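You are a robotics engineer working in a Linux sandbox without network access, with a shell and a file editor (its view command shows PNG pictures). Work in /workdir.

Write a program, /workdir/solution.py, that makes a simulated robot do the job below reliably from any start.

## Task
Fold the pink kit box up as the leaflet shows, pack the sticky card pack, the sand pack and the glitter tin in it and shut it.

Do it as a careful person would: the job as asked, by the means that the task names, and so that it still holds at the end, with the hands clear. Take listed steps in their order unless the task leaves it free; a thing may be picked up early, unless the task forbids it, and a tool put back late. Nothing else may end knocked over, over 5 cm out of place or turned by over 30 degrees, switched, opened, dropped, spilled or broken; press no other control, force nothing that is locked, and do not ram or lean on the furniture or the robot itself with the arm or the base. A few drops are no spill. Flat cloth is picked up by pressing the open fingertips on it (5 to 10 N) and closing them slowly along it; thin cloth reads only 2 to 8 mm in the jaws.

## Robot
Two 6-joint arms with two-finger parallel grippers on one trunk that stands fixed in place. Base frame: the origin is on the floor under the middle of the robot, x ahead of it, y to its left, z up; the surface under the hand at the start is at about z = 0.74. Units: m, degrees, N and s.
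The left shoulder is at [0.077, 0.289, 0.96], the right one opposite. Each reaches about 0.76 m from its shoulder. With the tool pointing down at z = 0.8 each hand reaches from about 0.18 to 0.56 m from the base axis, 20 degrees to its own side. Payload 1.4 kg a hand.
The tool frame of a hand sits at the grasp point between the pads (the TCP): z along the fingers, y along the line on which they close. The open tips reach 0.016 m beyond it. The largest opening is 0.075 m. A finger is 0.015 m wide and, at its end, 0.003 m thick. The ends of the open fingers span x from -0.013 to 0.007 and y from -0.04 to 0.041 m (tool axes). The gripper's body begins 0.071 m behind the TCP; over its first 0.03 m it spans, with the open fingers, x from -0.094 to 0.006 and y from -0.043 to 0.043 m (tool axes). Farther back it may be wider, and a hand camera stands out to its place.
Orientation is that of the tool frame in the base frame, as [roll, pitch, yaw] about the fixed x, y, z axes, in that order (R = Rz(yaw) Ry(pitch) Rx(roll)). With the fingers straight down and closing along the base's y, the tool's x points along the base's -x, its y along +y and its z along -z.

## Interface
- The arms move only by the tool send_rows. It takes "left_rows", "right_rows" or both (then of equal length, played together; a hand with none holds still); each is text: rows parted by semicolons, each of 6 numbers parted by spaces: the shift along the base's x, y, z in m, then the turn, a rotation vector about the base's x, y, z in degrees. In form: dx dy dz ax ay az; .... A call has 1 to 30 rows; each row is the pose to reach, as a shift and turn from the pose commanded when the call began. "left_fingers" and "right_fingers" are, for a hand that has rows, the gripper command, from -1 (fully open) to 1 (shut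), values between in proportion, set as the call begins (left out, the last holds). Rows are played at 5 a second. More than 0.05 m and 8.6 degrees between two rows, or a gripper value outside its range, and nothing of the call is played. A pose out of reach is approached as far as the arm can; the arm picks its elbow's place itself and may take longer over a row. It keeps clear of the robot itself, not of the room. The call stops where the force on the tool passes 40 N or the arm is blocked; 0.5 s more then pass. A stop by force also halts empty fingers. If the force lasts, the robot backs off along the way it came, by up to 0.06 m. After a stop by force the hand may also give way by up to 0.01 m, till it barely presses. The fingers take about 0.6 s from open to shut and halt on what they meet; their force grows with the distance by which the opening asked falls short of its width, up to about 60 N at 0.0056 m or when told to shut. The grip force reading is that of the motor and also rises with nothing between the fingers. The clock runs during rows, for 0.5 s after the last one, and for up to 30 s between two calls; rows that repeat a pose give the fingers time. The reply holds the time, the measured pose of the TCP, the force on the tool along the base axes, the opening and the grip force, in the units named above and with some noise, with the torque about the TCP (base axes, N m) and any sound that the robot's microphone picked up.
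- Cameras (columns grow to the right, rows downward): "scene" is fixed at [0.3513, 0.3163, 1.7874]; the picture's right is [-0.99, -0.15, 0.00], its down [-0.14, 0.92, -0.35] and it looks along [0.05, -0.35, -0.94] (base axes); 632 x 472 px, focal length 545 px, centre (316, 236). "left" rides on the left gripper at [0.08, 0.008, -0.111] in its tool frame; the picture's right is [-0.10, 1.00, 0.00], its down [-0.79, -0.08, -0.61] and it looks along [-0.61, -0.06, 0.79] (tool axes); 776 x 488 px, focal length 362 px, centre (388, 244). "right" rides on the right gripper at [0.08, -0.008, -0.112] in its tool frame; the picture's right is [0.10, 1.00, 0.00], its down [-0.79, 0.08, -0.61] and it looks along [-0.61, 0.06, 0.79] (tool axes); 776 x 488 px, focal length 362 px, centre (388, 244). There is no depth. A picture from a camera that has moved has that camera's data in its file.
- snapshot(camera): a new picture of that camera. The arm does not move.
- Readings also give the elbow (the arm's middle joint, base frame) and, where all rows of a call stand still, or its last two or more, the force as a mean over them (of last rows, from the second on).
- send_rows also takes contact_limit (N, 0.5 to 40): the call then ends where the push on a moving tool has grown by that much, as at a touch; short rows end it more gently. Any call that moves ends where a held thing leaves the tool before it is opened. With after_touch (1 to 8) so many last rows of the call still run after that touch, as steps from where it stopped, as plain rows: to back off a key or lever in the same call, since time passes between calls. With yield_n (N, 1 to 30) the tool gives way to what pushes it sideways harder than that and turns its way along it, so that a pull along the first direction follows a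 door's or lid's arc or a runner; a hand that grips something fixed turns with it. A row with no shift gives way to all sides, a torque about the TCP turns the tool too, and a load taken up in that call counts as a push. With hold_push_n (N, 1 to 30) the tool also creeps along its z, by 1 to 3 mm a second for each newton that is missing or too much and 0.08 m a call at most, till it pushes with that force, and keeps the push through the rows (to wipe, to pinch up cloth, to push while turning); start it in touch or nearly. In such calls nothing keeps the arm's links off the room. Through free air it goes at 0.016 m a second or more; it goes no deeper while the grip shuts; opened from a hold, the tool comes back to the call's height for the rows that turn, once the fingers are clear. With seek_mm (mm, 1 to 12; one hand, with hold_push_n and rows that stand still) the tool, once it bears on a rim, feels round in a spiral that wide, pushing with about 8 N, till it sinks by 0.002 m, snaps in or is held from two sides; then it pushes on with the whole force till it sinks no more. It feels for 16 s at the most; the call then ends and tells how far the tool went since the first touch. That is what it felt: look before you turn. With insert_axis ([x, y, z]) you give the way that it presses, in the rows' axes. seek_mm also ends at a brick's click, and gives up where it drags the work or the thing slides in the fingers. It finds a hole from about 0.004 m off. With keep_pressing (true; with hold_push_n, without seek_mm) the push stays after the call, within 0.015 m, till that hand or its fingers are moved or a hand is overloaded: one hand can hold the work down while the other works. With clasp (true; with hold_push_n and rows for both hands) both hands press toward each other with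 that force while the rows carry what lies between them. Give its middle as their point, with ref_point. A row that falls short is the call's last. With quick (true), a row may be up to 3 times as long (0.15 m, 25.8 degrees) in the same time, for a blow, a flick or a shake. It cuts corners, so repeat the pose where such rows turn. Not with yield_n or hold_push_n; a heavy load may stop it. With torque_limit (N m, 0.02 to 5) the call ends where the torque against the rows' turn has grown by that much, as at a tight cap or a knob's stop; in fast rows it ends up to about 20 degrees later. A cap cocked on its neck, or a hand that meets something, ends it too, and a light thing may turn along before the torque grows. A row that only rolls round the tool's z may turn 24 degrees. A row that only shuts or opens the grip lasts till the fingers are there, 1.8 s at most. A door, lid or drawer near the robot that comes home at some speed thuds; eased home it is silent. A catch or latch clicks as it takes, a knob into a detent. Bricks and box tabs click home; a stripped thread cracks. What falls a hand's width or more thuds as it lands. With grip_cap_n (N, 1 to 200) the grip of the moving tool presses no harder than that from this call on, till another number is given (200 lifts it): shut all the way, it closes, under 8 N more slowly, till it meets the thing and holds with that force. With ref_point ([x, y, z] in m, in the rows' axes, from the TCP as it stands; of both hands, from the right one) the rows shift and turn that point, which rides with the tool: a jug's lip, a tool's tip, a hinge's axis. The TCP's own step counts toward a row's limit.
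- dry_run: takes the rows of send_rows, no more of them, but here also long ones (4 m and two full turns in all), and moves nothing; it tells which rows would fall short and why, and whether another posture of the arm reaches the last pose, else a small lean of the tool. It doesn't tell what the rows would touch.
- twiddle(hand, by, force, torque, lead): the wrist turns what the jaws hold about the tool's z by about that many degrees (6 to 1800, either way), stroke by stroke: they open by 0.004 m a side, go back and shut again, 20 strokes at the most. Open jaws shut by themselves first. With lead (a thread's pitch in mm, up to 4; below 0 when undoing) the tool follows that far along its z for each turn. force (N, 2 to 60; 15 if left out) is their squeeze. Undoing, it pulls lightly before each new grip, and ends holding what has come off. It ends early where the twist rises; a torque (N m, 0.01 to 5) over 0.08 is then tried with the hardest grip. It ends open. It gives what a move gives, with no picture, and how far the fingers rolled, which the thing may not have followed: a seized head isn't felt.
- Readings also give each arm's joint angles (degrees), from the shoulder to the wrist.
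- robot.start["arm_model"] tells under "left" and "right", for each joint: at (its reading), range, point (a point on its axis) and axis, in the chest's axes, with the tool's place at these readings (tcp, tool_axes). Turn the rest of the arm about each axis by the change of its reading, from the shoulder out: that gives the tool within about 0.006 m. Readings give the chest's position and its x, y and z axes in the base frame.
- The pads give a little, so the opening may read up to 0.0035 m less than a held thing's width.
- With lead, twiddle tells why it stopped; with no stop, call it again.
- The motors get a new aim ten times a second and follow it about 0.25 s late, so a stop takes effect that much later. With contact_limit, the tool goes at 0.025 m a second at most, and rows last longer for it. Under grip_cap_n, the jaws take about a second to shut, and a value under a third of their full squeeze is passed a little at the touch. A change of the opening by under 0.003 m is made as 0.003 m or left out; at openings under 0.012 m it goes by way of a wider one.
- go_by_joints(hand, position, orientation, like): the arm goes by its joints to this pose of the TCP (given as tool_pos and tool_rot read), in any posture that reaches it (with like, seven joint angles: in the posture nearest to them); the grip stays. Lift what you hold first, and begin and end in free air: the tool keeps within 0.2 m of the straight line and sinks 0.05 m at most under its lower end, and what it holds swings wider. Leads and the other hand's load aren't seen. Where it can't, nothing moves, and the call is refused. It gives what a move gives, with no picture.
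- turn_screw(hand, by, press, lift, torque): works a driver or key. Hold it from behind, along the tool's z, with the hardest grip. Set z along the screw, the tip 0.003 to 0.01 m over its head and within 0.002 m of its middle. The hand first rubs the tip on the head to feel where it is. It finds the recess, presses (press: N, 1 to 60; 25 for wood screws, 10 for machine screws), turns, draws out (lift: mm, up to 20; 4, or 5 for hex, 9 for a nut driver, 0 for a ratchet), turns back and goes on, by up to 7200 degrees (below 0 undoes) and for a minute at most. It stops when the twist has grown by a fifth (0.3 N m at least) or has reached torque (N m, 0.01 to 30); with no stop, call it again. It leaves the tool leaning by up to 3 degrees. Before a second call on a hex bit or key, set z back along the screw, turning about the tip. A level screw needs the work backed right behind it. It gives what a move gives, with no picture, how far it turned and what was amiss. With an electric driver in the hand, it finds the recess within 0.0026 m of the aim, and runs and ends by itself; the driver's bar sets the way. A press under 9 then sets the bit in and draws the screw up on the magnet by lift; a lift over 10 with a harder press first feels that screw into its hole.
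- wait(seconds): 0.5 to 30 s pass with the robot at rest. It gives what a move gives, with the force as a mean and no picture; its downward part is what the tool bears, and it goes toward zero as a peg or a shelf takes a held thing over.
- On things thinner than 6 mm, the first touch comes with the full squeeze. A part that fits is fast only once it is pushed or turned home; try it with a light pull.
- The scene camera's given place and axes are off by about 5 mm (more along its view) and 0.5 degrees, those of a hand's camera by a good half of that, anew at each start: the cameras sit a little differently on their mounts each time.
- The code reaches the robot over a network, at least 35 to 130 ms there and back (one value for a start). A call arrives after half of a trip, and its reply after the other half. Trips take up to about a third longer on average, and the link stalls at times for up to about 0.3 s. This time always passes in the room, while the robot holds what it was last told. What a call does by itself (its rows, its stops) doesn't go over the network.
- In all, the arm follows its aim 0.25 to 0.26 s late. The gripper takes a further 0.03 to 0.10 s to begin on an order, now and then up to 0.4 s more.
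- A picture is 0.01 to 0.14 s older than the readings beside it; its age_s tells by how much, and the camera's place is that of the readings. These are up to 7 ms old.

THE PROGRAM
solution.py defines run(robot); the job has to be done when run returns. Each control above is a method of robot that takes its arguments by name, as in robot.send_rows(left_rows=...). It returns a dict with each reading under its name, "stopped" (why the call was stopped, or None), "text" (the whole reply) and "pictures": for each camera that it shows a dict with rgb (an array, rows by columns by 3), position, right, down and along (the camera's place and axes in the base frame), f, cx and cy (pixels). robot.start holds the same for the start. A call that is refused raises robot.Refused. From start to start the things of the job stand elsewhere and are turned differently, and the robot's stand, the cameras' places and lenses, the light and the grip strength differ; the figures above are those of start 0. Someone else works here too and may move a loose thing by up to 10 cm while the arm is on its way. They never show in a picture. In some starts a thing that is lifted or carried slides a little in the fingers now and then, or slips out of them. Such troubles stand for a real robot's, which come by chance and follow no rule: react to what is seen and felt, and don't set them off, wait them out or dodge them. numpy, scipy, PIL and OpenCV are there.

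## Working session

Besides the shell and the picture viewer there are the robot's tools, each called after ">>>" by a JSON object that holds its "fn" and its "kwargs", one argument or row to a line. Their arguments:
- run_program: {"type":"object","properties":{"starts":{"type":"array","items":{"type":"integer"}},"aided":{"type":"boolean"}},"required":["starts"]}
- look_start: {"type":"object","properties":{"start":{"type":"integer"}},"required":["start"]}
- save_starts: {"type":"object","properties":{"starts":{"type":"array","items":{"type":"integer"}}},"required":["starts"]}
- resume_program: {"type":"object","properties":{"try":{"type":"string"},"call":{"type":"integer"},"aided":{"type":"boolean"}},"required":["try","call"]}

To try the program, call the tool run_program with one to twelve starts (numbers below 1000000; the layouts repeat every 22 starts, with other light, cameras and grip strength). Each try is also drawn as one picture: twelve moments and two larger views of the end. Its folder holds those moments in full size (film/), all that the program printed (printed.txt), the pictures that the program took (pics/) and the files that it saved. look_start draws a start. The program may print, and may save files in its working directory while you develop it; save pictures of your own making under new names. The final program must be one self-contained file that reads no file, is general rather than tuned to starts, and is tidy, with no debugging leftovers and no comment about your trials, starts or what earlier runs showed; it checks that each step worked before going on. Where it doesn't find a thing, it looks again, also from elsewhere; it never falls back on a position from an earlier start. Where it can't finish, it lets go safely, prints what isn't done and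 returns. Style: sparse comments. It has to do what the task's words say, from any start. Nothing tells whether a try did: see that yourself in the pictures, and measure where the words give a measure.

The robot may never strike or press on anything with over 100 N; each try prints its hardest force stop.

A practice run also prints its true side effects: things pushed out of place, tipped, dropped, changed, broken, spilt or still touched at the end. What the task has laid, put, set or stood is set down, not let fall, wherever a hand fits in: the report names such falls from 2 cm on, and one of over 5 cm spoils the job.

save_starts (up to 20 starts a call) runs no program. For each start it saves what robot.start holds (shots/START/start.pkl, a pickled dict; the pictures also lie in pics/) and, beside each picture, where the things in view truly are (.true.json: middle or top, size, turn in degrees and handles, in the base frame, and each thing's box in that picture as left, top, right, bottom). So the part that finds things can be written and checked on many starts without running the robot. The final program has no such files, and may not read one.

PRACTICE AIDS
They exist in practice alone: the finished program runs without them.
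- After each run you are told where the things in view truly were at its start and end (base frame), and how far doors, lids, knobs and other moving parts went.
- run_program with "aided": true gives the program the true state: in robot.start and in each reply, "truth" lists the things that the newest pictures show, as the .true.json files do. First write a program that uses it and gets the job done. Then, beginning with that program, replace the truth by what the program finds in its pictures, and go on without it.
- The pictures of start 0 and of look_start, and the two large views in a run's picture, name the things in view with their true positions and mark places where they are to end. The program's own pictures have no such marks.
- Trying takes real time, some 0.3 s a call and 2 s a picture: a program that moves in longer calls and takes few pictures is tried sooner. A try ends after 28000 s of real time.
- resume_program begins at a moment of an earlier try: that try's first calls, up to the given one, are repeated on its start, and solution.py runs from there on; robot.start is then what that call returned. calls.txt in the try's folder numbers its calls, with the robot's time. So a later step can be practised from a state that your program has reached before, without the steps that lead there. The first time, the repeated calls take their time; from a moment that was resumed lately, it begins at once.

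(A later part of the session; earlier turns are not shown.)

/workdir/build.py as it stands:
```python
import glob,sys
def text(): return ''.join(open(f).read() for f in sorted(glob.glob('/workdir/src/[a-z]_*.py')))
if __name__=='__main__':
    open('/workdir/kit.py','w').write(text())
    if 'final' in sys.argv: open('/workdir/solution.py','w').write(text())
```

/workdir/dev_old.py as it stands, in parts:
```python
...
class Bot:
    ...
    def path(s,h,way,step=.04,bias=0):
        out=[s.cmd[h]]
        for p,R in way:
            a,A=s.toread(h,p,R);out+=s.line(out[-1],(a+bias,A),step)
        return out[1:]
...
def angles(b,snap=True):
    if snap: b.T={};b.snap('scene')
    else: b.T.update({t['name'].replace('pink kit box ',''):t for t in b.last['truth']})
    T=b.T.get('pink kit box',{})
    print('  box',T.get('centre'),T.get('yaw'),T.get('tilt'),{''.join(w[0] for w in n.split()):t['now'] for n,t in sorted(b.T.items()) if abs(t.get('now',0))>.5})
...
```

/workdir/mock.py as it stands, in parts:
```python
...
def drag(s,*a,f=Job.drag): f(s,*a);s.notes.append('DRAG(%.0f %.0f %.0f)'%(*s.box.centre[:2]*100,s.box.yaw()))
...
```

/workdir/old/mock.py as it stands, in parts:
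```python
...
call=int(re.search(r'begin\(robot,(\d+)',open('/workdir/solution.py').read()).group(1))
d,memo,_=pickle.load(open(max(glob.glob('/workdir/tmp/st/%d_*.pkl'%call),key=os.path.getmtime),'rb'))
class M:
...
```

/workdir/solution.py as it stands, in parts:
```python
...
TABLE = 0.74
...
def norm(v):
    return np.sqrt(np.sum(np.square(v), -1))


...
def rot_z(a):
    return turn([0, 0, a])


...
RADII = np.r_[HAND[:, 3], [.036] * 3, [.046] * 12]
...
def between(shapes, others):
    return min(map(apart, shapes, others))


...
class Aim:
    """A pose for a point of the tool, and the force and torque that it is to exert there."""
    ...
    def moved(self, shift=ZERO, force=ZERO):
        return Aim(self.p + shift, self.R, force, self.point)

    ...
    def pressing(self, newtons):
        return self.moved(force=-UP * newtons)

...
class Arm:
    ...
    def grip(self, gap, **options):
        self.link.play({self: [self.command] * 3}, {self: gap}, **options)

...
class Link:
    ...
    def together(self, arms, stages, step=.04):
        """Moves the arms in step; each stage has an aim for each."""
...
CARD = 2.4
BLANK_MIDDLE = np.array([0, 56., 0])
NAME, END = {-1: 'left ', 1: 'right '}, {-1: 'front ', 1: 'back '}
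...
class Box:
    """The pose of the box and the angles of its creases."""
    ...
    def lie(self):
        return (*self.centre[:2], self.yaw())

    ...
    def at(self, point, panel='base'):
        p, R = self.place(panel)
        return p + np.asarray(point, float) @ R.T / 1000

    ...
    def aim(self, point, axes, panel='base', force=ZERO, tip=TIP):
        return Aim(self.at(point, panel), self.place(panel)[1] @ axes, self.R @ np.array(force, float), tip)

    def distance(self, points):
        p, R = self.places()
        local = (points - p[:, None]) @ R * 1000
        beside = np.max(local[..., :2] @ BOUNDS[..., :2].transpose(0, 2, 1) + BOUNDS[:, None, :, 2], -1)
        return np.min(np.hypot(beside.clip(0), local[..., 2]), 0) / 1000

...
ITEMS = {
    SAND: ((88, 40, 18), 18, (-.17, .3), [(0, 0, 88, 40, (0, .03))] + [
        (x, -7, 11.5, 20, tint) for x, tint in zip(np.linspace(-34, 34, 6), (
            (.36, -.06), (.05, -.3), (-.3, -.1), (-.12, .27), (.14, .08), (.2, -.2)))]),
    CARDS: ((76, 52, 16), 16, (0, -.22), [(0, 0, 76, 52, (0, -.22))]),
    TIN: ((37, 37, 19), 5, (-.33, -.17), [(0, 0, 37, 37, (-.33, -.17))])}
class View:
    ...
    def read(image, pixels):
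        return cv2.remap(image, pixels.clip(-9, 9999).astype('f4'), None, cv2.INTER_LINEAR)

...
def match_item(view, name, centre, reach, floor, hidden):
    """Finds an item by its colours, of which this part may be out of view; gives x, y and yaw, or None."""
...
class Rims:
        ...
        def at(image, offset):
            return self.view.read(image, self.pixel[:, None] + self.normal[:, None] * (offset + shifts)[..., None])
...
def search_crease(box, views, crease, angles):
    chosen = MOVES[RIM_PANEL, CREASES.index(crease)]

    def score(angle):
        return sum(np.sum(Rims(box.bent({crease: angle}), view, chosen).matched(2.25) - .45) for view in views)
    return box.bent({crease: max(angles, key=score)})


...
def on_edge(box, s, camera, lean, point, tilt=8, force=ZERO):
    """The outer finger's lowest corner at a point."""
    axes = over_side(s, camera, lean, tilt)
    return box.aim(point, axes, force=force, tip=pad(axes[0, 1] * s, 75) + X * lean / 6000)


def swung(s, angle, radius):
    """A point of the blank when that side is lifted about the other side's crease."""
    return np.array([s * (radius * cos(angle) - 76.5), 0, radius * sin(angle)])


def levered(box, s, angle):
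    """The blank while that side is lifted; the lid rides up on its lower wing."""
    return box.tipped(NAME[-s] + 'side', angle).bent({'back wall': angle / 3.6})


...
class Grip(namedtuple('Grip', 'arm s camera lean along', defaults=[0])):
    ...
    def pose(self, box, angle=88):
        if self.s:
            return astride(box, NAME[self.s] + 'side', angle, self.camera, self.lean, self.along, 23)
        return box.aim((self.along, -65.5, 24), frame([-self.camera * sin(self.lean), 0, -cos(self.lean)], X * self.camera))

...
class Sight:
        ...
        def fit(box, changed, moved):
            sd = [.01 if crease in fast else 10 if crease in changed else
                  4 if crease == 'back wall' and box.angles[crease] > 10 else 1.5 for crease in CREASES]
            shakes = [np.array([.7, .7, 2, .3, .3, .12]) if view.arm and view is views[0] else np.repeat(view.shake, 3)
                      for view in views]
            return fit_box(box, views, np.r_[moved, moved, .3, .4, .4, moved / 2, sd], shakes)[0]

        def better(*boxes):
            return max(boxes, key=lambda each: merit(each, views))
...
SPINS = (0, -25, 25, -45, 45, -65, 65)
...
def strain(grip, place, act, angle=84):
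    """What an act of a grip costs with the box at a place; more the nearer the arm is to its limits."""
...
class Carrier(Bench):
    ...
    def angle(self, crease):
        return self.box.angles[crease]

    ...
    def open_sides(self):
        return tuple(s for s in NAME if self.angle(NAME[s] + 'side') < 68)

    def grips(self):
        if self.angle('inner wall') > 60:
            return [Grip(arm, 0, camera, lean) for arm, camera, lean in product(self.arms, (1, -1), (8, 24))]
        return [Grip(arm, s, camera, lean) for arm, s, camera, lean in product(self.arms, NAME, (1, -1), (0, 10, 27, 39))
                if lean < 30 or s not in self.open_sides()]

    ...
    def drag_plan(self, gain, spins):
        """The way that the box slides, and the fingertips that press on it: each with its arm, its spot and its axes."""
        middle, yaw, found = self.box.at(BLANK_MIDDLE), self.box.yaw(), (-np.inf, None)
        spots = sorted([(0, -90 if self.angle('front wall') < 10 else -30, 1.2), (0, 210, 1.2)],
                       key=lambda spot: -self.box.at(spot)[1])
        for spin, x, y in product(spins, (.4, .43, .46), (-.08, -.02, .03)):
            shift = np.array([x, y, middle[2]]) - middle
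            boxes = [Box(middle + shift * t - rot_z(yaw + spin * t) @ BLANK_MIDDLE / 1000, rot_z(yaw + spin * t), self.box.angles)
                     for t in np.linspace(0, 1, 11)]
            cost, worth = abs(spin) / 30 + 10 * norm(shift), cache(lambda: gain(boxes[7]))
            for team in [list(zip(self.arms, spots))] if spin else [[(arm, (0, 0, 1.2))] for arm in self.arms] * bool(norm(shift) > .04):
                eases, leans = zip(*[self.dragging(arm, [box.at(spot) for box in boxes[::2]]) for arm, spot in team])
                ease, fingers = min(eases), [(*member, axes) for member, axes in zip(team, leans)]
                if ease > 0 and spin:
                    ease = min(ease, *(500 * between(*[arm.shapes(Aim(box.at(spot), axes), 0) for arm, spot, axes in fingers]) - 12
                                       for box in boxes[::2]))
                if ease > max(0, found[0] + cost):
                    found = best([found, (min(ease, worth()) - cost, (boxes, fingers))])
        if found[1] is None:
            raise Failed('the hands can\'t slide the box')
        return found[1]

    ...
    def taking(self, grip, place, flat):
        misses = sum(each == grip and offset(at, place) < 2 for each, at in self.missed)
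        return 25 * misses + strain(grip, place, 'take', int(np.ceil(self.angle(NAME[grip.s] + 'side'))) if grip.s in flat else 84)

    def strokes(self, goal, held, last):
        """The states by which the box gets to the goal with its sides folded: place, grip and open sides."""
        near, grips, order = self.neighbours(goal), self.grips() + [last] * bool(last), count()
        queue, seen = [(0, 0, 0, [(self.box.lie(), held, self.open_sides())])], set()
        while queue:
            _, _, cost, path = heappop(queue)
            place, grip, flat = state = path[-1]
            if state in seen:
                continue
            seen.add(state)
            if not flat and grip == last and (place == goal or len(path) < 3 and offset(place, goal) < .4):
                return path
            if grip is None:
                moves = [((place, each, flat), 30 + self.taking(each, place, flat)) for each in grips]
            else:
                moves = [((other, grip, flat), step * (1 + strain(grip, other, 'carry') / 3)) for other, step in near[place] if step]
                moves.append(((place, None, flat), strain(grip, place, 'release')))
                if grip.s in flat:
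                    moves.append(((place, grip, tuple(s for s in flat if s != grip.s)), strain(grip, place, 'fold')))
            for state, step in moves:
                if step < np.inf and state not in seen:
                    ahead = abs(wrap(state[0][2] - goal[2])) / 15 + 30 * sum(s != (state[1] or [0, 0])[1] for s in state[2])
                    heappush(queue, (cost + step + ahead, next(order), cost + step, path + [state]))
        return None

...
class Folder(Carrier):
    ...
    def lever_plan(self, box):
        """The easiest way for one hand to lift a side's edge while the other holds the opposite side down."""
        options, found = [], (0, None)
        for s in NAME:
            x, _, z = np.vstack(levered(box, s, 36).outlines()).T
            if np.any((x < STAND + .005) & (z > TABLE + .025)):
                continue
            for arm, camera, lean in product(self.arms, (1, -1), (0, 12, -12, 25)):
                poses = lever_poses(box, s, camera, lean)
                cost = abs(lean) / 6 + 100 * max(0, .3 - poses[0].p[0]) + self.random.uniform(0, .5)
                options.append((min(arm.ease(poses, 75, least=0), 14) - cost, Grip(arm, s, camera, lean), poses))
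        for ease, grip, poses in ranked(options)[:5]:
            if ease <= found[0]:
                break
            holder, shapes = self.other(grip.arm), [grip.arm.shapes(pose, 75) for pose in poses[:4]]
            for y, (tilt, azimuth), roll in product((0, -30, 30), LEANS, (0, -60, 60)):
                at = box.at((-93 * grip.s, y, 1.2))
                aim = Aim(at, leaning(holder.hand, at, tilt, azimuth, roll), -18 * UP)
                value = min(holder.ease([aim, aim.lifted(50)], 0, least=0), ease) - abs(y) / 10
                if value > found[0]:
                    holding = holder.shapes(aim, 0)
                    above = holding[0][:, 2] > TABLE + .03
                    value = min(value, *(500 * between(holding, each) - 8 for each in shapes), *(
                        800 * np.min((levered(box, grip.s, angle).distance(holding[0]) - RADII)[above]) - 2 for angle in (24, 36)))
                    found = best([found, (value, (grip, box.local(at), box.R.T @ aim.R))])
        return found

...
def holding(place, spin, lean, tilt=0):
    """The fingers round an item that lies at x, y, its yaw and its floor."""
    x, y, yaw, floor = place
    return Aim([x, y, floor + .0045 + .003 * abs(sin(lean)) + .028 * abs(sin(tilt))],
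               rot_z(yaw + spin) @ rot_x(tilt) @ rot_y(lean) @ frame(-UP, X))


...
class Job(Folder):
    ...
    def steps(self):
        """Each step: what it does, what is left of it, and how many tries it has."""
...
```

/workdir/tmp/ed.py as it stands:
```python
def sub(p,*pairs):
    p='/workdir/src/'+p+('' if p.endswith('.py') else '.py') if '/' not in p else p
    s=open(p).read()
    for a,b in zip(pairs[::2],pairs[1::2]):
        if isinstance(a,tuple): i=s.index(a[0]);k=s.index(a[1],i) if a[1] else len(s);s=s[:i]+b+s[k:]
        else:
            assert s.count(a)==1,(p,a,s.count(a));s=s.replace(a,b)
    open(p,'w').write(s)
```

```bash
cd /workdir; awk 'length>124 {print FILENAME":"FNR": "$0}' src/*.py; python3 - <<'E'
import ast,collections,re
s=open('/workdir/solution.py').read();t=ast.parse(s)
names=[n.name for n in ast.walk(t) if isinstance(n,(ast.FunctionDef,ast.ClassDef))]+[x.id for n in t.body if isinstance(n,ast.Assign) for tt in n.targets for x in ast.walk(tt) if isinstance(x,ast.Name)]+[a.asname or a.name for n in t.body if isinstance(n,(ast.Import,ast.ImportFrom)) for a in n.names]
print('unused',[n for n in set(names) if len(re.findall(r'\b%s\b'%n,s))<2])
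for f in ast.walk(t):
    if isinstance(f,ast.FunctionDef):
        st={n.id for n in ast.walk(f) if isinstance(n,ast.Name) and isinstance(n.ctx,ast.Store)}|{a.arg for a in f.args.args};ld={n.id for n in ast.walk(f) if isinstance(n,ast.Name) and isinstance(n.ctx,ast.Load)}
        if st-ld-{'_','self'}: print(f.name,st-ld-{'_','self'})
E
```

```text
src/c_eye.py:54:         x, y = np.meshgrid(*[centre[k] + np.arange(-int(half[k] / pitch), int(half[k] / pitch) + 1) * pitch for k in (0, 1)])
src/c_eye.py:140:     return match_item(view, name, centre, reach, TABLE, hidden) or match_item(view, name, centre, reach, TABLE + CARD / 1000, hidden)
src/d_poses.py:34:     return [on_edge(box, s, camera, lean, swung(s, 0, 205)), on_edge(box, s, camera, lean, swung(s, 26, 197), 4, -8 * s * X),
src/d_poses.py:111:     back = {crease: box.angles[crease] + (goal - box.angles[crease]) * opened for crease, goal in (('back wall', 20), ('lid', 2))}
src/e_sight.py:148:                 box = better(box, fit(search_crease(box, views, crease, guess.angles[crease] + np.arange(-21, 13, 3)), (), 2))
src/f_bench.py:186:             chosen.append(max(options, key=lambda option: min(norm((option[0] - q) * [2, 2, 2, 1, 1, .6]) for q, _ in chosen)))
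src/g_fold.py:60:         return best((min(arm.ease([Aim(at, axes) for at in path], 0, least=0), 12) - tilt / 12, axes) for tilt, axes in leans)
src/g_fold.py:69:             boxes = [Box(middle + shift * t - rot_z(yaw + spin * t) @ BLANK_MIDDLE / 1000, rot_z(yaw + spin * t), self.box.angles)
src/g_fold.py:72:             for team in [list(zip(self.arms, spots))] if spin else [[(arm, (0, 0, 1.2))] for arm in self.arms] * bool(norm(shift) > .04):
src/g_fold.py:76:                     ease = min(ease, *(500 * between(*[arm.shapes(Aim(box.at(spot), axes), 0) for arm, spot, axes in fingers]) - 12
src/g_fold.py:108:         near = {tuple(place): [(tuple(places[k]), row[k]) for k in np.nonzero(row < 1.5)[0]] for place, row in zip(places, steps)}
src/g_fold.py:113:         return 25 * misses + strain(grip, place, 'take', int(np.ceil(self.angle(NAME[grip.s] + 'side'))) if grip.s in flat else 84)
src/g_fold.py:130:                 moves = [((other, grip, flat), step * (1 + strain(grip, other, 'carry') / 3)) for other, step in near[place] if step]
src/g_fold.py:161:         arm.move(*[grip.pose(self.box, angle).lifted(9) for angle in (50, 75, 100, 75)], grip.pose(self.box, 48).lifted(3), step=.01)
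src/g_fold.py:186:             return self.drag(lambda box: -min(50, *(self.taking(grip, box.lie(), self.open_sides()) for grip in self.grips())),
src/g_fold.py:241:                         800 * np.min((levered(box, grip.s, angle).distance(holding[0]) - RADII)[above]) - 2 for angle in (24, 36)))
src/g_fold.py:267:             aim = edge(touch + (along - s * X) * 197.5, np.interp(angle, [12, 26], [8, 4]), across * min(1, angle / 20) - along * push)
src/g_fold.py:534:             self.link.together((arm, backer), [(aim if push else aim.pressing(3), backed.moved(force=box.R[:, 1] * -max(push, 1)))], .006)
src/g_fold.py:555:         _, (arm, tilt) = best((min(arm.ease([on_lid(self.box, 55, tilt)]), 10) - abs(tilt) / 5, (arm, tilt)) for arm, tilt in ways)
src/h_pack.py:113:             if least.max() < np.inf and arm.ease([holding(place, *grasp) for place in route], ITEMS[name][0][1], least=0) > 0:
src/h_pack.py:131:                 for change in np.arange(-270, 271, 30) if yaw is None else (yaw - place[2]) % 180 + np.array([-360, -180, 0, 180]):
unused ['run']
```

```bash
cd /workdir; NOISE=3 python3 mock.py '[0,3,7]' > tmp/before.txt; cat > tmp/e3.py <<'E'
import sys; sys.path.insert(0,'/workdir/tmp')
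from ed import sub
sub('c_eye','''        x, y = np.meshgrid(*[centre[k] + np.arange(-int(half[k] / pitch), int(half[k] / pitch) + 1) * pitch for k in (0, 1)])
''','''        steps = [int(each / pitch) for each in half]
        x, y = np.meshgrid(*[centre[k] + np.arange(-steps[k], steps[k] + 1) * pitch for k in (0, 1)])
''','''    return match_item(view, name, centre, reach, TABLE, hidden) or match_item(view, name, centre, reach, TABLE + CARD / 1000, hidden)
''','''    return (match_item(view, name, centre, reach, TABLE, hidden)
            or match_item(view, name, centre, reach, TABLE + CARD / 1000, hidden))
''')
sub('d_poses','''    return [on_edge(box, s, camera, lean, swung(s, 0, 205)), on_edge(''','''    return [on_edge(box, s, camera, lean, swung(s, 0, 205)),
            on_edge(''',
'''    back = {crease: box.angles[crease] + (goal - box.angles[crease]) * opened for crease, goal in''','''    back = {crease: box.angles[crease] + (goal - box.angles[crease]) * opened
            for crease, goal in''')
sub('e_sight','''                box = better(box, fit(search_crease(box, views, crease, guess.angles[crease] + np.arange(-21, 13, 3)), (), 2))
''','''                angles = guess.angles[crease] + np.arange(-21, 13, 3)
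                box = better(box, fit(search_crease(box, views, crease, angles), (), 2))
''')
sub('f_bench','''            chosen.append(max(options, key=lambda option: min(norm((option[0] - q) * [2, 2, 2, 1, 1, .6]) for q, _ in chosen)))
''','''            chosen.append(max(options, key=lambda option: min(
                norm((option[0] - q) * [2, 2, 2, 1, 1, .6]) for q, _ in chosen)))
''')
sub('g_fold','''12) - tilt / 12, axes) for tilt, axes in leans)''','''12) - tilt / 12, axes)
                    for tilt, axes in leans)''',
'''        for spin, x, y in product(spins, (.4, .43, .46), (-.08, -.02, .03)):
            shift = np.array([x, y, middle[2]]) - middle
            boxes = [Box(middle + shift * t - rot_z(yaw + spin * t) @ BLANK_MIDDLE / 1000, rot_z(yaw + spin * t), self.box.angles)
                     for t in np.linspace(0, 1, 11)]
''','''        both, singly = [list(zip(self.arms, spots))], [[(arm, (0, 0, 1.2))] for arm in self.arms]
        for spin, x, y in product(spins, (.4, .43, .46), (-.08, -.02, .03)):
            shift = np.array([x, y, middle[2]]) - middle
            turns = [(t, rot_z(yaw + spin * t)) for t in np.linspace(0, 1, 11)]
            boxes = [Box(middle + shift * t - R @ BLANK_MIDDLE / 1000, R, self.box.angles) for t, R in turns]
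''','''for team in [list(zip(self.arms, spots))] if spin else [[(arm, (0, 0, 1.2))] for arm in self.arms] * bool(norm(shift) > .04):''',
'''for team in both if spin else singly if norm(shift) > .04 else []:''',
'''                    ease = min(ease, *(500 * between(*[arm.shapes(Aim(box.at(spot), axes), 0) for arm, spot, axes in fingers]) - 12
                                       for box in boxes[::2]))
''','''                    for box in boxes[::2]:
                        shapes = [arm.shapes(Aim(box.at(spot), axes), 0) for arm, spot, axes in fingers]
                        ease = min(ease, 500 * between(*shapes) - 12)
''','''np.nonzero(row < 1.5)[0]] for place, row in zip(places, steps)}''','''np.nonzero(row < 1.5)[0]]
                for place, row in zip(places, steps)}''',
'''        return 25 * misses + strain(grip, place, 'take', int(np.ceil(self.angle(NAME[grip.s] + 'side'))) if grip.s in flat else 84)
''','''        angle = int(np.ceil(self.angle(NAME[grip.s] + 'side'))) if grip.s in flat else 84
        return 25 * misses + strain(grip, place, 'take', angle)
''',''' / 3)) for other, step in near[place] if step]''',''' / 3))
                         for other, step in near[place] if step]''',
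'''for angle in (50, 75, 100, 75)], grip.pose(''','''for angle in (50, 75, 100, 75)],
                 grip.pose(''',
'''            return self.drag(lambda box: -min(50, *(self.taking(grip, box.lie(), self.open_sides()) for grip in self.grips())),
                             SPINS if self.angle('back wall') < 16 else (0,))
''','''            return self.drag(self.graspable, SPINS if self.angle('back wall') < 16 else (0,))
''','''    def strokes(self, goal, held, last):
''','''    def graspable(self, box):
        return -min(50, *(self.taking(grip, box.lie(), self.open_sides()) for grip in self.grips()))

    def strokes(self, goal, held, last):
''','''                    value = min(value, *(500 * between(holding, each) - 8 for each in shapes), *(
                        800 * np.min((levered(box, grip.s, angle).distance(holding[0]) - RADII)[above]) - 2 for angle in (24, 36)))
''','''                    gaps = [(levered(box, grip.s, angle).distance(holding[0]) - RADII)[above] for angle in (24, 36)]
                    value = min(value, 800 * np.min(gaps) - 2, *(500 * between(holding, each) - 8 for each in shapes))
''','''[8, 4]), across * min(''','''[8, 4]),
                       across * min(''',
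'''            self.link.together((arm, backer), [(aim if push else aim.pressing(3), backed.moved(force=box.R[:, 1] * -max(push, 1)))], .006)
''','''            against = backed.moved(force=box.R[:, 1] * -max(push, 1))
            self.link.together((arm, backer), [(aim if push else aim.pressing(3), against)], .006)
''',''' / 5, (arm, tilt)) for arm, tilt in ways)''',''' / 5, (arm, tilt))
                              for arm, tilt in ways)''')
sub('h_pack','''            if least.max() < np.inf and arm.ease([holding(place, *grasp) for place in route], ITEMS[name][0][1], least=0) > 0:
''','''            aims = (holding(place, *grasp) for place in route)
            if least.max() < np.inf and arm.ease(aims, ITEMS[name][0][1], least=0) > 0:
''','''                for change in np.arange(-270, 271, 30) if yaw is None else (yaw - place[2]) % 180 + np.array([-360, -180, 0, 180]):
''','''                half_turns = np.array([-360, -180, 0, 180])
                for change in np.arange(-270, 271, 30) if yaw is None else (yaw - place[2]) % 180 + half_turns:
''')
E
python3 tmp/e3.py; python3 build.py final; NOISE=3 python3 mock.py '[0,3,7]' > tmp/after.txt; for f in before after; do sed -E 's/ [0-9]+s//g; s/ (fold_sides|pack|clear_table)//g' tmp/$f.txt | md5sum; done; cut -c1-200 tmp/after.txt; awk 'length>124' solution.py; cp solution.py old/solution_116.py
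```

```text
bfa955223154bc58e39dec14ba4a48de  -
bfa955223154bc58e39dec14ba4a48de  -
0 [  0.51  -0.08 -17.  ] [] [383, 2290] 47s sa:l(0, 0) st:r(180, 0) gl:l(180, 0) lever(l -1 1 25) l-1(43 -9 45)6 l-1(43 -5 60)1 fold_sides 22s l1(42 -5 61)0 l1(43 -5 135)5 l1(42 -2 180)3 l0(42 -2 180)
3 [   0.34   -0.06 -117.  ] [] [386, 2291] 40s st:r(0, 0) gl:l(300, -12) DRAG(37 -6 -117) lever(l -1 -1 0) l-1(33 -5 -90)3 fold_sides 18s r1(34 -9 -60)2 r1(34 -9 -120)4 l-1(42 -2 180)4 l-1(42 -2 180)0
7 [  0.51  -0.12 -10.  ] [] [394, 2344] 38s sa:l(0, 0) st:r(180, 0) gl:l(30, 24) DRAG(41 -6 -56) fold_sides 10s lever(r 1 -1 12) r1(39 -7 -57)0 r1(37 -9 -135)7 l-1(42 -2 180)3 l-1(42 -2 180)0 l0(42 -2
```

>>> {"fn": "run_program", "kwargs": {
  "starts": [136,137,138,139,140,141,142,143,144,145,146,147]
}}

```text
start 136: the program ran to its end; ended at 1126 s after 751 calls; force stops 0; side effects: none; picture: runs/116_start136/film.png
truly, at the start (base frame, m): pink kit box middle [0.506, -0.074, 0.741], turned -25.0 degrees; sticky card pack middle [0.385, -0.335, 0.748], turned 134.0 degrees; pink kit box inside top [0.507, -0.073, 0.743], turned -25.0 degrees; sand pack middle [0.619, 0.318, 0.749], turned 172.0 degrees; glitter tin middle [0.529, 0.271, 0.749], turned -115.0 degrees; pink kit box left front ear middle [0.376, -0.117, 0.741], turned to -0.0 degrees (shut 90.0, open 0.0); pink kit box left side middle [0.417, -0.032, 0.741], turned to -0.0 degrees (shut 90.0, open 0.0); pink kit box wall top middle [0.456, -0.18, 0.741], turned to -0.0 degrees (shut 90.0, open 0.0); pink kit box front wall middle [0.467, -0.157, 0.741], turned to -0.0 degrees (shut 90.0, open 0.0); pink kit box inner wall middle [0.445, -0.203, 0.741], turned to 0.0 degrees (shut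 90.0, open 0.0); pink kit box left back ear middle [0.456, 0.051, 0.741], turned to 0.0 degrees (shut 90.0, open 0.0); pink kit box back wall middle [0.546, 0.009, 0.741], turned to -0.0 degrees (shut 90.0, open 0.0); pink kit box right front ear middle [0.555, -0.202, 0.741], turned to -0.0 degrees (shut 90.0, open 0.0); pink kit box left lid wing middle [0.504, 0.127, 0.741], turned to 0.0 degrees (shut 90.0, open 0.0); pink kit box right side middle [0.596, -0.117, 0.741], turned to -0.0 degrees (shut 90.0, open 0.0)
truly, at the end (base frame, m): pink kit box inside top [0.41, -0.017, 0.743], turned 179.0 degrees; pink kit box back wall middle [0.409, -0.085, 0.764], turned to 87.3 degrees (shut 90.0, open 0.0); pink kit box wall top middle [0.411, 0.051, 0.787], turned to 78.9 degrees (shut 90.0, open 0.0); pink kit box front wall middle [0.411, 0.054, 0.764], turned to 89.5 degrees (shut 90.0, open 0.0); pink kit box inner wall middle [0.411, 0.047, 0.766], turned to 100.0 degrees (shut 90.0, open 0.0); pink kit box lid middle [0.41, -0.022, 0.785], turned to 94.2 degrees (shut 90.0, open 0.0); pink kit box right lid wing middle [0.337, -0.019, 0.768], turned to 87.6 degrees (shut 90.0, open 0.0); pink kit box right side middle [0.333, -0.014, 0.764], turned to 89.7 degrees (shut 90.0, open 0.0); pink kit box left side middle [0.487, -0.016, 0.764], turned to 89.4 degrees (shut 90.0, open 0.0)
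truly, parts that move: pink kit box left front ear turns from 90 (shut) to 0 (open) degrees: -0 at the start, -30.2 to 157.5 on the way, 89.6 at the end; pink kit box left side turns from 90 (shut) to 0 (open) degrees: -0 at the start, -0 to 149.2 on the way, 89.4 at the end; pink kit box wall top turns from 90 (shut) to 0 (open) degrees: -0 at the start, -0 to 92.9 on the way, 78.9 at the end; pink kit box front wall turns from 90 (shut) to 0 (open) degrees: -0 at the start, -0 to 90.7 on the way, 89.5 at the end; pink kit box inner wall turns from 90 (shut) to 0 (open) degrees: 0 at the start, 0 to 110.6 on the way, 100 at the end; pink kit box left back ear turns from 90 (shut) to 0 (open) degrees: 0 at the start, -30.8 to 160.5 on the way, 89.3 at the end; pink kit box back wall turns from 90 (shut) to 0 (open) degrees: -0 at the start, -0.8 to 90.6 on the way, 87.3 at the end; pink kit box right front ear turns from 90 (shut) to 0 (open) degrees: -0 at the start, -30 to 156.8 on the way, 89.6 at the end
The box is folded, packed and shut.

start 137: the program ran to its end; ended at 1041 s after 773 calls; force stops 0; side effects: none; picture: runs/116_start137/film.png
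truly, at the start (base frame, m): pink kit box middle [0.474, 0.082, 0.741], turned 131.0 degrees; sticky card pack middle [0.524, -0.185, 0.748], turned 169.0 degrees; pink kit box inside top [0.472, 0.081, 0.743], turned 131.0 degrees; sand pack middle [0.502, 0.346, 0.749], turned 119.0 degrees; glitter tin middle [0.271, 0.233, 0.749], turned 71.0 degrees; pink kit box lid flap middle [0.278, -0.089, 0.741], turned to 0.0 degrees (shut 90.0, open 0.0); pink kit box right lid wing middle [0.279, 0.03, 0.741], turned to 0.0 degrees (shut 90.0, open 0.0); pink kit box lid middle [0.339, -0.035, 0.741], turned to 0.0 degrees (shut 90.0, open 0.0); pink kit box right front ear middle [0.48, 0.219, 0.741], turned to -0.0 degrees (shut 90.0, open 0.0); pink kit box right side middle [0.408, 0.157, 0.741], turned to -0.0 degrees (shut 90.0, open 0.0); pink kit box left lid wing middle [0.396, -0.104, 0.741], turned to 0.0 degrees (shut 90.0, open 0.0); pink kit box back wall middle [0.405, 0.022, 0.741], turned to -0.0 degrees (shut 90.0, open 0.0); pink kit box right back ear middle [0.34, 0.097, 0.741], turned to 0.0 degrees (shut 90.0, open 0.0); pink kit box left back ear middle [0.47, -0.052, 0.741], turned to 0.0 degrees (shut 90.0, open 0.0); pink kit box front wall middle [0.543, 0.142, 0.741], turned to -0.0 degrees (shut 90.0, open 0.0); pink kit box wall top middle [0.562, 0.159, 0.741], turned to -0.0 degrees (shut 90.0, open 0.0)
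truly, at the end (base frame, m): pink kit box inside top [0.419, -0.017, 0.743], turned 178.0 degrees; pink kit box back wall middle [0.417, -0.085, 0.764], turned to 89.1 degrees (shut 90.0, open 0.0); pink kit box wall top middle [0.421, 0.051, 0.787], turned to 82.0 degrees (shut 90.0, open 0.0); pink kit box front wall middle [0.422, 0.054, 0.764], turned to 89.4 degrees (shut 90.0, open 0.0); pink kit box inner wall middle [0.421, 0.047, 0.765], turned to 97.0 degrees (shut 90.0, open 0.0); pink kit box lid middle [0.419, -0.021, 0.784], turned to 93.1 degrees (shut 90.0, open 0.0); pink kit box right lid wing middle [0.346, -0.016, 0.767], turned to 87.6 degrees (shut 90.0, open 0.0); pink kit box right side middle [0.342, -0.013, 0.764], turned to 89.4 degrees (shut 90.0, open 0.0); pink kit box left side middle [0.496, -0.018, 0.764], turned to 89.5 degrees (shut 90.0, open 0.0)
truly, parts that move: pink kit box lid flap turns from 90 (shut) to 0 (open) degrees: 0 at the start, -15.9 to 121.3 on the way, 86.9 at the end; pink kit box right lid wing turns from 90 (shut) to 0 (open) degrees: 0 at the start, 0 to 153.9 on the way, 87.6 at the end; pink kit box lid turns from 90 (shut) to 0 (open) degrees: 0 at the start, -2.7 to 93.1 on the way, 93.1 at the end; pink kit box right front ear turns from 90 (shut) to 0 (open) degrees: -0 at the start, -30.1 to 157.8 on the way, 90.9 at the end; pink kit box right side turns from 90 (shut) to 0 (open) degrees: -0 at the start, -0 to 149.2 on the way, 89.4 at the end; pink kit box left lid wing turns from 90 (shut) to 0 (open) degrees: 0 at the start, 0 to 154.6 on the way, 87.6 at the end; pink kit box back wall turns from 90 (shut) to 0 (open) degrees: -0 at the start, -0.8 to 90.6 on the way, 89.1 at the end; pink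 kit box right back ear turns from 90 (shut) to 0 (open) degrees: 0 at the start, -30.7 to 158.8 on the way, 89.6 at the end
The box is folded, packed and shut.

start 138: the program ran to its end; ended at 1087 s after 763 calls; force stops 0; side effects: none; picture: runs/116_start138/film.png
truly, at the start (base frame, m): pink kit box middle [0.474, -0.116, 0.741], turned -41.0 degrees; sticky card pack middle [0.48, -0.355, 0.748], turned 121.0 degrees; pink kit box inside top [0.475, -0.115, 0.743], turned -41.0 degrees; sand pack middle [0.592, 0.297, 0.749], turned -63.0 degrees; glitter tin middle [0.394, 0.239, 0.749], turned 86.0 degrees; pink kit box left front ear middle [0.338, -0.123, 0.741], turned to -0.0 degrees (shut 90.0, open 0.0); pink kit box left back ear middle [0.459, 0.018, 0.741], turned to 0.0 degrees (shut 90.0, open 0.0); pink kit box left side middle [0.399, -0.051, 0.741], turned to -0.0 degrees (shut 90.0, open 0.0); pink kit box inner wall middle [0.381, -0.224, 0.741], turned to 0.0 degrees (shut 90.0, open 0.0); pink kit box wall top middle [0.397, -0.205, 0.741], turned to -0.0 degrees (shut 90.0, open 0.0); pink kit box front wall middle [0.414, -0.185, 0.741], turned to -0.0 degrees (shut 90.0, open 0.0); pink kit box left lid wing middle [0.525, 0.079, 0.741], turned to 0.0 degrees (shut 90.0, open 0.0); pink kit box right front ear middle [0.488, -0.252, 0.741], turned to -0.0 degrees (shut 90.0, open 0.0); pink kit box back wall middle [0.534, -0.046, 0.741], turned to -0.0 degrees (shut 90.0, open 0.0); pink kit box lid middle [0.591, 0.019, 0.741], turned to 0.0 degrees (shut 90.0, open 0.0); pink kit box right side middle [0.549, -0.181, 0.741], turned to -0.0 degrees (shut 90.0, open 0.0)
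truly, at the end (base frame, m): pink kit box inside top [0.415, -0.008, 0.743], turned 179.0 degrees; pink kit box wall top middle [0.417, 0.06, 0.787], turned to 80.1 degrees (shut 90.0, open 0.0); pink kit box back wall middle [0.414, -0.076, 0.764], turned to 89.1 degrees (shut 90.0, open 0.0); pink kit box front wall middle [0.417, 0.063, 0.764], turned to 89.4 degrees (shut 90.0, open 0.0); pink kit box inner wall middle [0.417, 0.056, 0.765], turned to 98.9 degrees (shut 90.0, open 0.0); pink kit box lid flap middle [0.417, 0.052, 0.767], turned to 88.6 degrees (shut 90.0, open 0.0); pink kit box lid middle [0.415, -0.012, 0.786], turned to 91.5 degrees (shut 90.0, open 0.0); pink kit box right lid wing middle [0.343, -0.008, 0.769], turned to 87.5 degrees (shut 90.0, open 0.0); pink kit box right side middle [0.339, -0.004, 0.764], turned to 89.1 degrees (shut 90.0, open 0.0); pink kit box left side middle [0.492, -0.008, 0.764], turned to 89.1 degrees (shut 90.0, open 0.0)
truly, parts that move: pink kit box left front ear turns from 90 (shut) to 0 (open) degrees: -0 at the start, -29.4 to 156.7 on the way, 89.6 at the end; pink kit box left back ear turns from 90 (shut) to 0 (open) degrees: 0 at the start, -29.9 to 161.6 on the way, 90.7 at the end; pink kit box left side turns from 90 (shut) to 0 (open) degrees: -0 at the start, -0 to 149 on the way, 89.1 at the end; pink kit box inner wall turns from 90 (shut) to 0 (open) degrees: 0 at the start, 0 to 110 on the way, 98.9 at the end; pink kit box wall top turns from 90 (shut) to 0 (open) degrees: -0 at the start, -0 to 94 on the way, 80.1 at the end; pink kit box front wall turns from 90 (shut) to 0 (open) degrees: -0 at the start, -0.3 to 90.6 on the way, 89.4 at the end; pink kit box left lid wing turns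 from 90 (shut) to 0 (open) degrees: 0 at the start, 0 to 154.9 on the way, 88.1 at the end; pink kit box right front ear turns from 90 (shut) to 0 (open) degrees: -0 at the start, -31.9 to 156.9 on the way, 89.7 at the end
The box is folded, packed and shut.

start 139: the program ran to its end; ended at 1115 s after 761 calls; force stops 0; side effects: none; picture: runs/116_start139/film.png
truly, at the start (base frame, m): pink kit box middle [0.505, -0.118, 0.741], turned -10.0 degrees; sticky card pack middle [0.493, -0.405, 0.748], turned -63.0 degrees; pink kit box inside top [0.505, -0.116, 0.743], turned -10.0 degrees; sand pack middle [0.333, 0.137, 0.749], turned 91.0 degrees; glitter tin middle [0.612, 0.231, 0.749], turned 137.0 degrees; pink kit box left front ear middle [0.391, -0.193, 0.741], turned to -0.0 degrees (shut 90.0, open 0.0); pink kit box left side middle [0.408, -0.1, 0.741], turned to -0.0 degrees (shut 90.0, open 0.0); pink kit box wall top middle [0.484, -0.234, 0.741], turned to -0.0 degrees (shut 90.0, open 0.0); pink kit box inner wall middle [0.479, -0.259, 0.741], turned to 0.0 degrees (shut 90.0, open 0.0); pink kit box front wall middle [0.489, -0.208, 0.741], turned to -0.0 degrees (shut 90.0, open 0.0); pink kit box left back ear middle [0.424, -0.01, 0.741], turned to 0.0 degrees (shut 90.0, open 0.0); pink kit box right front ear middle [0.585, -0.228, 0.741], turned to -0.0 degrees (shut 90.0, open 0.0); pink kit box back wall middle [0.522, -0.028, 0.741], turned to -0.0 degrees (shut 90.0, open 0.0); pink kit box right side middle [0.603, -0.136, 0.741], turned to -0.0 degrees (shut 90.0, open 0.0); pink kit box left lid wing middle [0.45, 0.076, 0.741], turned to 0.0 degrees (shut 90.0, open 0.0); pink kit box right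 back ear middle [0.619, -0.046, 0.741], turned to 0.0 degrees (shut 90.0, open 0.0)
truly, at the end (base frame, m): pink kit box inside top [0.401, -0.011, 0.743], turned 179.0 degrees; pink kit box back wall middle [0.4, -0.08, 0.764], turned to 87.3 degrees (shut 90.0, open 0.0); pink kit box wall top middle [0.402, 0.056, 0.787], turned to 78.3 degrees (shut 90.0, open 0.0); pink kit box front wall middle [0.402, 0.06, 0.764], turned to 89.5 degrees (shut 90.0, open 0.0); pink kit box inner wall middle [0.402, 0.052, 0.766], turned to 100.6 degrees (shut 90.0, open 0.0); pink kit box lid flap middle [0.402, 0.048, 0.766], turned to 85.6 degrees (shut 90.0, open 0.0); pink kit box lid middle [0.401, -0.017, 0.785], turned to 94.0 degrees (shut 90.0, open 0.0); pink kit box right lid wing middle [0.328, -0.013, 0.768], turned to 87.7 degrees (shut 90.0, open 0.0); pink kit box right side middle [0.324, -0.009, 0.764], turned to 89.4 degrees (shut 90.0, open 0.0); pink kit box left side middle [0.477, -0.011, 0.764], turned to 89.4 degrees (shut 90.0, open 0.0)
truly, parts that move: pink kit box left front ear turns from 90 (shut) to 0 (open) degrees: -0 at the start, -32.6 to 155.3 on the way, 89.6 at the end; pink kit box left side turns from 90 (shut) to 0 (open) degrees: -0 at the start, -0 to 149.8 on the way, 89.4 at the end; pink kit box wall top turns from 90 (shut) to 0 (open) degrees: -0 at the start, -0 to 92.9 on the way, 78.3 at the end; pink kit box inner wall turns from 90 (shut) to 0 (open) degrees: 0 at the start, 0 to 108 on the way, 100.6 at the end; pink kit box front wall turns from 90 (shut) to 0 (open) degrees: -0 at the start, -0 to 90.7 on the way, 89.5 at the end; pink kit box left back ear turns from 90 (shut) to 0 (open) degrees: 0 at the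 start, -33.2 to 161.9 on the way, 89.3 at the end; pink kit box right front ear turns from 90 (shut) to 0 (open) degrees: -0 at the start, -29.7 to 157.8 on the way, 90.9 at the end; pink kit box back wall turns from 90 (shut) to 0 (open) degrees: -0 at the start, -0.8 to 90.6 on the way, 87.3 at the end
The box is folded, packed and shut.

start 140: the program ran to its end; ended at 1102 s after 767 calls; force stops 0; side effects: none; picture: runs/116_start140/film.png
truly, at the start (base frame, m): pink kit box middle [0.433, 0.008, 0.741], turned -87.0 degrees; sticky card pack middle [0.59, -0.171, 0.748], turned -45.0 degrees; pink kit box inside top [0.434, 0.008, 0.743], turned -87.0 degrees; sand pack middle [0.589, 0.255, 0.749], turned -147.0 degrees; glitter tin middle [0.354, 0.317, 0.749], turned -144.0 degrees; pink kit box inner wall middle [0.29, 0.001, 0.741], turned to -0.0 degrees (shut 90.0, open 0.0); pink kit box left front ear middle [0.334, 0.102, 0.741], turned to -0.0 degrees (shut 90.0, open 0.0); pink kit box right front ear middle [0.343, -0.096, 0.741], turned to -0.0 degrees (shut 90.0, open 0.0); pink kit box wall top middle [0.315, 0.002, 0.741], turned to -0.0 degrees (shut 90.0, open 0.0); pink kit box front wall middle [0.341, 0.003, 0.741], turned to -0.0 degrees (shut 90.0, open 0.0); pink kit box left side middle [0.428, 0.107, 0.741], turned to -0.0 degrees (shut 90.0, open 0.0); pink kit box right side middle [0.437, -0.092, 0.741], turned to -0.0 degrees (shut 90.0, open 0.0); pink kit box left back ear middle [0.519, 0.111, 0.741], turned to 0.0 degrees (shut 90.0, open 0.0); pink kit box right back ear middle [0.529, -0.087, 0.741], turned to 0.0 degrees (shut 90.0, open 0.0); pink kit box back wall middle [0.524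, 0.012, 0.741], turned to -0.0 degrees (shut 90.0, open 0.0); pink kit box left lid wing middle [0.609, 0.105, 0.741], turned to 0.0 degrees (shut 90.0, open 0.0)
truly, at the end (base frame, m): pink kit box middle [0.414, -0.005, 0.741], turned -178.0 degrees; pink kit box inside top [0.414, -0.007, 0.743], turned -178.0 degrees; pink kit box wall top middle [0.412, 0.061, 0.787], turned to 79.1 degrees (shut 90.0, open 0.0); pink kit box back wall middle [0.416, -0.074, 0.764], turned to 89.2 degrees (shut 90.0, open 0.0); pink kit box front wall middle [0.411, 0.064, 0.764], turned to 89.5 degrees (shut 90.0, open 0.0); pink kit box inner wall middle [0.412, 0.057, 0.766], turned to 99.8 degrees (shut 90.0, open 0.0); pink kit box lid flap middle [0.412, 0.053, 0.766], turned to 87.9 degrees (shut 90.0, open 0.0); pink kit box right lid wing middle [0.341, -0.01, 0.768], turned to 87.5 degrees (shut 90.0, open 0.0); pink kit box lid middle [0.414, -0.011, 0.785], turned to 92.1 degrees (shut 90.0, open 0.0); pink kit box right side middle [0.337, -0.007, 0.764], turned to 89.2 degrees (shut 90.0, open 0.0); pink kit box left side middle [0.49, -0.003, 0.764], turned to 89.2 degrees (shut 90.0, open 0.0)
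truly, parts that move: pink kit box inner wall turns from 90 (shut) to 0 (open) degrees: -0 at the start, -0 to 109.8 on the way, 99.8 at the end; pink kit box left front ear turns from 90 (shut) to 0 (open) degrees: -0 at the start, -30.9 to 153.1 on the way, 89.6 at the end; pink kit box right front ear turns from 90 (shut) to 0 (open) degrees: -0 at the start, -30.4 to 156.2 on the way, 89.6 at the end; pink kit box wall top turns from 90 (shut) to 0 (open) degrees: -0 at the start, -0.1 to 91.5 on the way, 79.1 at the end; pink kit box front wall turns from 90 (shut) to 0 (open) degrees: -0 at the start, -0.1 to 90.6 on the way, 89.5 at the end; pink kit box left side turns from 90 (shut) to 0 (open) degrees: -0 at the start, -0 to 149.4 on the way, 89.2 at the end; pink kit box right side turns from 90 (shut) to 0 (open) degrees: -0 at the start, -0 to 149.3 on the way, 89.2 at the end; pink kit box left back ear turns from 90 (shut) to 0 (open) degrees: 0 at the start, -31.5 to 161.7 on the way, 89.7 at the end
Trouble: the fingertip slid off the blank's edge
The box is folded, packed and shut.

start 141: the program ran to its end; ended at 1091 s after 735 calls; force stops 0; side effects: none; picture: runs/116_start141/film.png
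truly, at the start (base frame, m): pink kit box middle [0.41, 0.013, 0.741], turned -61.0 degrees; sticky card pack middle [0.312, -0.217, 0.748], turned 100.0 degrees; pink kit box inside top [0.411, 0.014, 0.743], turned -61.0 degrees; sand pack middle [0.271, 0.337, 0.749], turned -94.0 degrees; glitter tin middle [0.356, 0.254, 0.749], turned -33.0 degrees; pink kit box inner wall middle [0.284, -0.056, 0.741], turned to 0.0 degrees (shut 90.0, open 0.0); pink kit box wall top middle [0.306, -0.044, 0.741], turned to -0.0 degrees (shut 90.0, open 0.0); pink kit box front wall middle [0.329, -0.031, 0.741], turned to -0.0 degrees (shut 90.0, open 0.0); pink kit box right front ear middle [0.375, -0.119, 0.741], turned to -0.0 degrees (shut 90.0, open 0.0); pink kit box left side middle [0.362, 0.1, 0.741], turned to -0.0 degrees (shut 90.0, open 0.0); pink kit box left front ear middle [0.279, 0.054, 0.741], turned to -0.0 degrees (shut 90.0, open 0.0); pink kit box left back ear middle [0.442, 0.144, 0.741], turned to 0.0 degrees (shut 90.0, open 0.0); pink kit box right side middle [0.457, -0.074, 0.741], turned to -0.0 degrees (shut 90.0, open 0.0); pink kit box left lid wing middle [0.525, 0.178, 0.741], turned to 0.0 degrees (shut 90.0, open 0.0); pink kit box back wall middle [0.49, 0.057, 0.741], turned to -0.0 degrees (shut 90.0, open 0.0); pink kit box lid middle [0.566, 0.099, 0.741], turned to 0.0 degrees (shut 90.0, open 0.0)
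truly, at the end (base frame, m): pink kit box inside top [0.417, -0.012, 0.743], turned 179.0 degrees; pink kit box back wall middle [0.416, -0.079, 0.764], turned to 89.0 degrees (shut 90.0, open 0.0); pink kit box wall top middle [0.419, 0.056, 0.787], turned to 80.3 degrees (shut 90.0, open 0.0); pink kit box front wall middle [0.419, 0.059, 0.764], turned to 89.4 degrees (shut 90.0, open 0.0); pink kit box inner wall middle [0.419, 0.052, 0.765], turned to 98.7 degrees (shut 90.0, open 0.0); pink kit box lid middle [0.417, -0.016, 0.785], turned to 92.5 degrees (shut 90.0, open 0.0); pink kit box right lid wing middle [0.344, -0.012, 0.768], turned to 87.6 degrees (shut 90.0, open 0.0); pink kit box right side middle [0.341, -0.008, 0.764], turned to 89.5 degrees (shut 90.0, open 0.0); pink kit box left side middle [0.494, -0.012, 0.764], turned to 89.3 degrees (shut 90.0, open 0.0)
truly, parts that move: pink kit box inner wall turns from 90 (shut) to 0 (open) degrees: 0 at the start, 0 to 110.1 on the way, 98.7 at the end; pink kit box wall top turns from 90 (shut) to 0 (open) degrees: -0 at the start, -0 to 92.9 on the way, 80.3 at the end; pink kit box front wall turns from 90 (shut) to 0 (open) degrees: -0 at the start, -0 to 90.7 on the way, 89.4 at the end; pink kit box right front ear turns from 90 (shut) to 0 (open) degrees: -0 at the start, -30.2 to 160 on the way, 89.6 at the end; pink kit box left side turns from 90 (shut) to 0 (open) degrees: -0 at the start, -0 to 150.3 on the way, 89.3 at the end; pink kit box left front ear turns from 90 (shut) to 0 (open) degrees: -0 at the start, -34.6 to 156.1 on the way, 90.1 at the end; pink kit box left back ear turns from 90 (shut) to 0 (open) degrees: 0 at the start, -35.2 to 157.3 on the way, 89.5 at the end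; pink kit box right side turns from 90 (shut) to 0 (open) degrees: -0 at the start, -0 to 149.2 on the way, 89.5 at the end
The box is folded, packed and shut.

start 142: the program ran to its end; ended at 1069 s after 761 calls; force stops 0; side effects: none; picture: runs/116_start142/film.png
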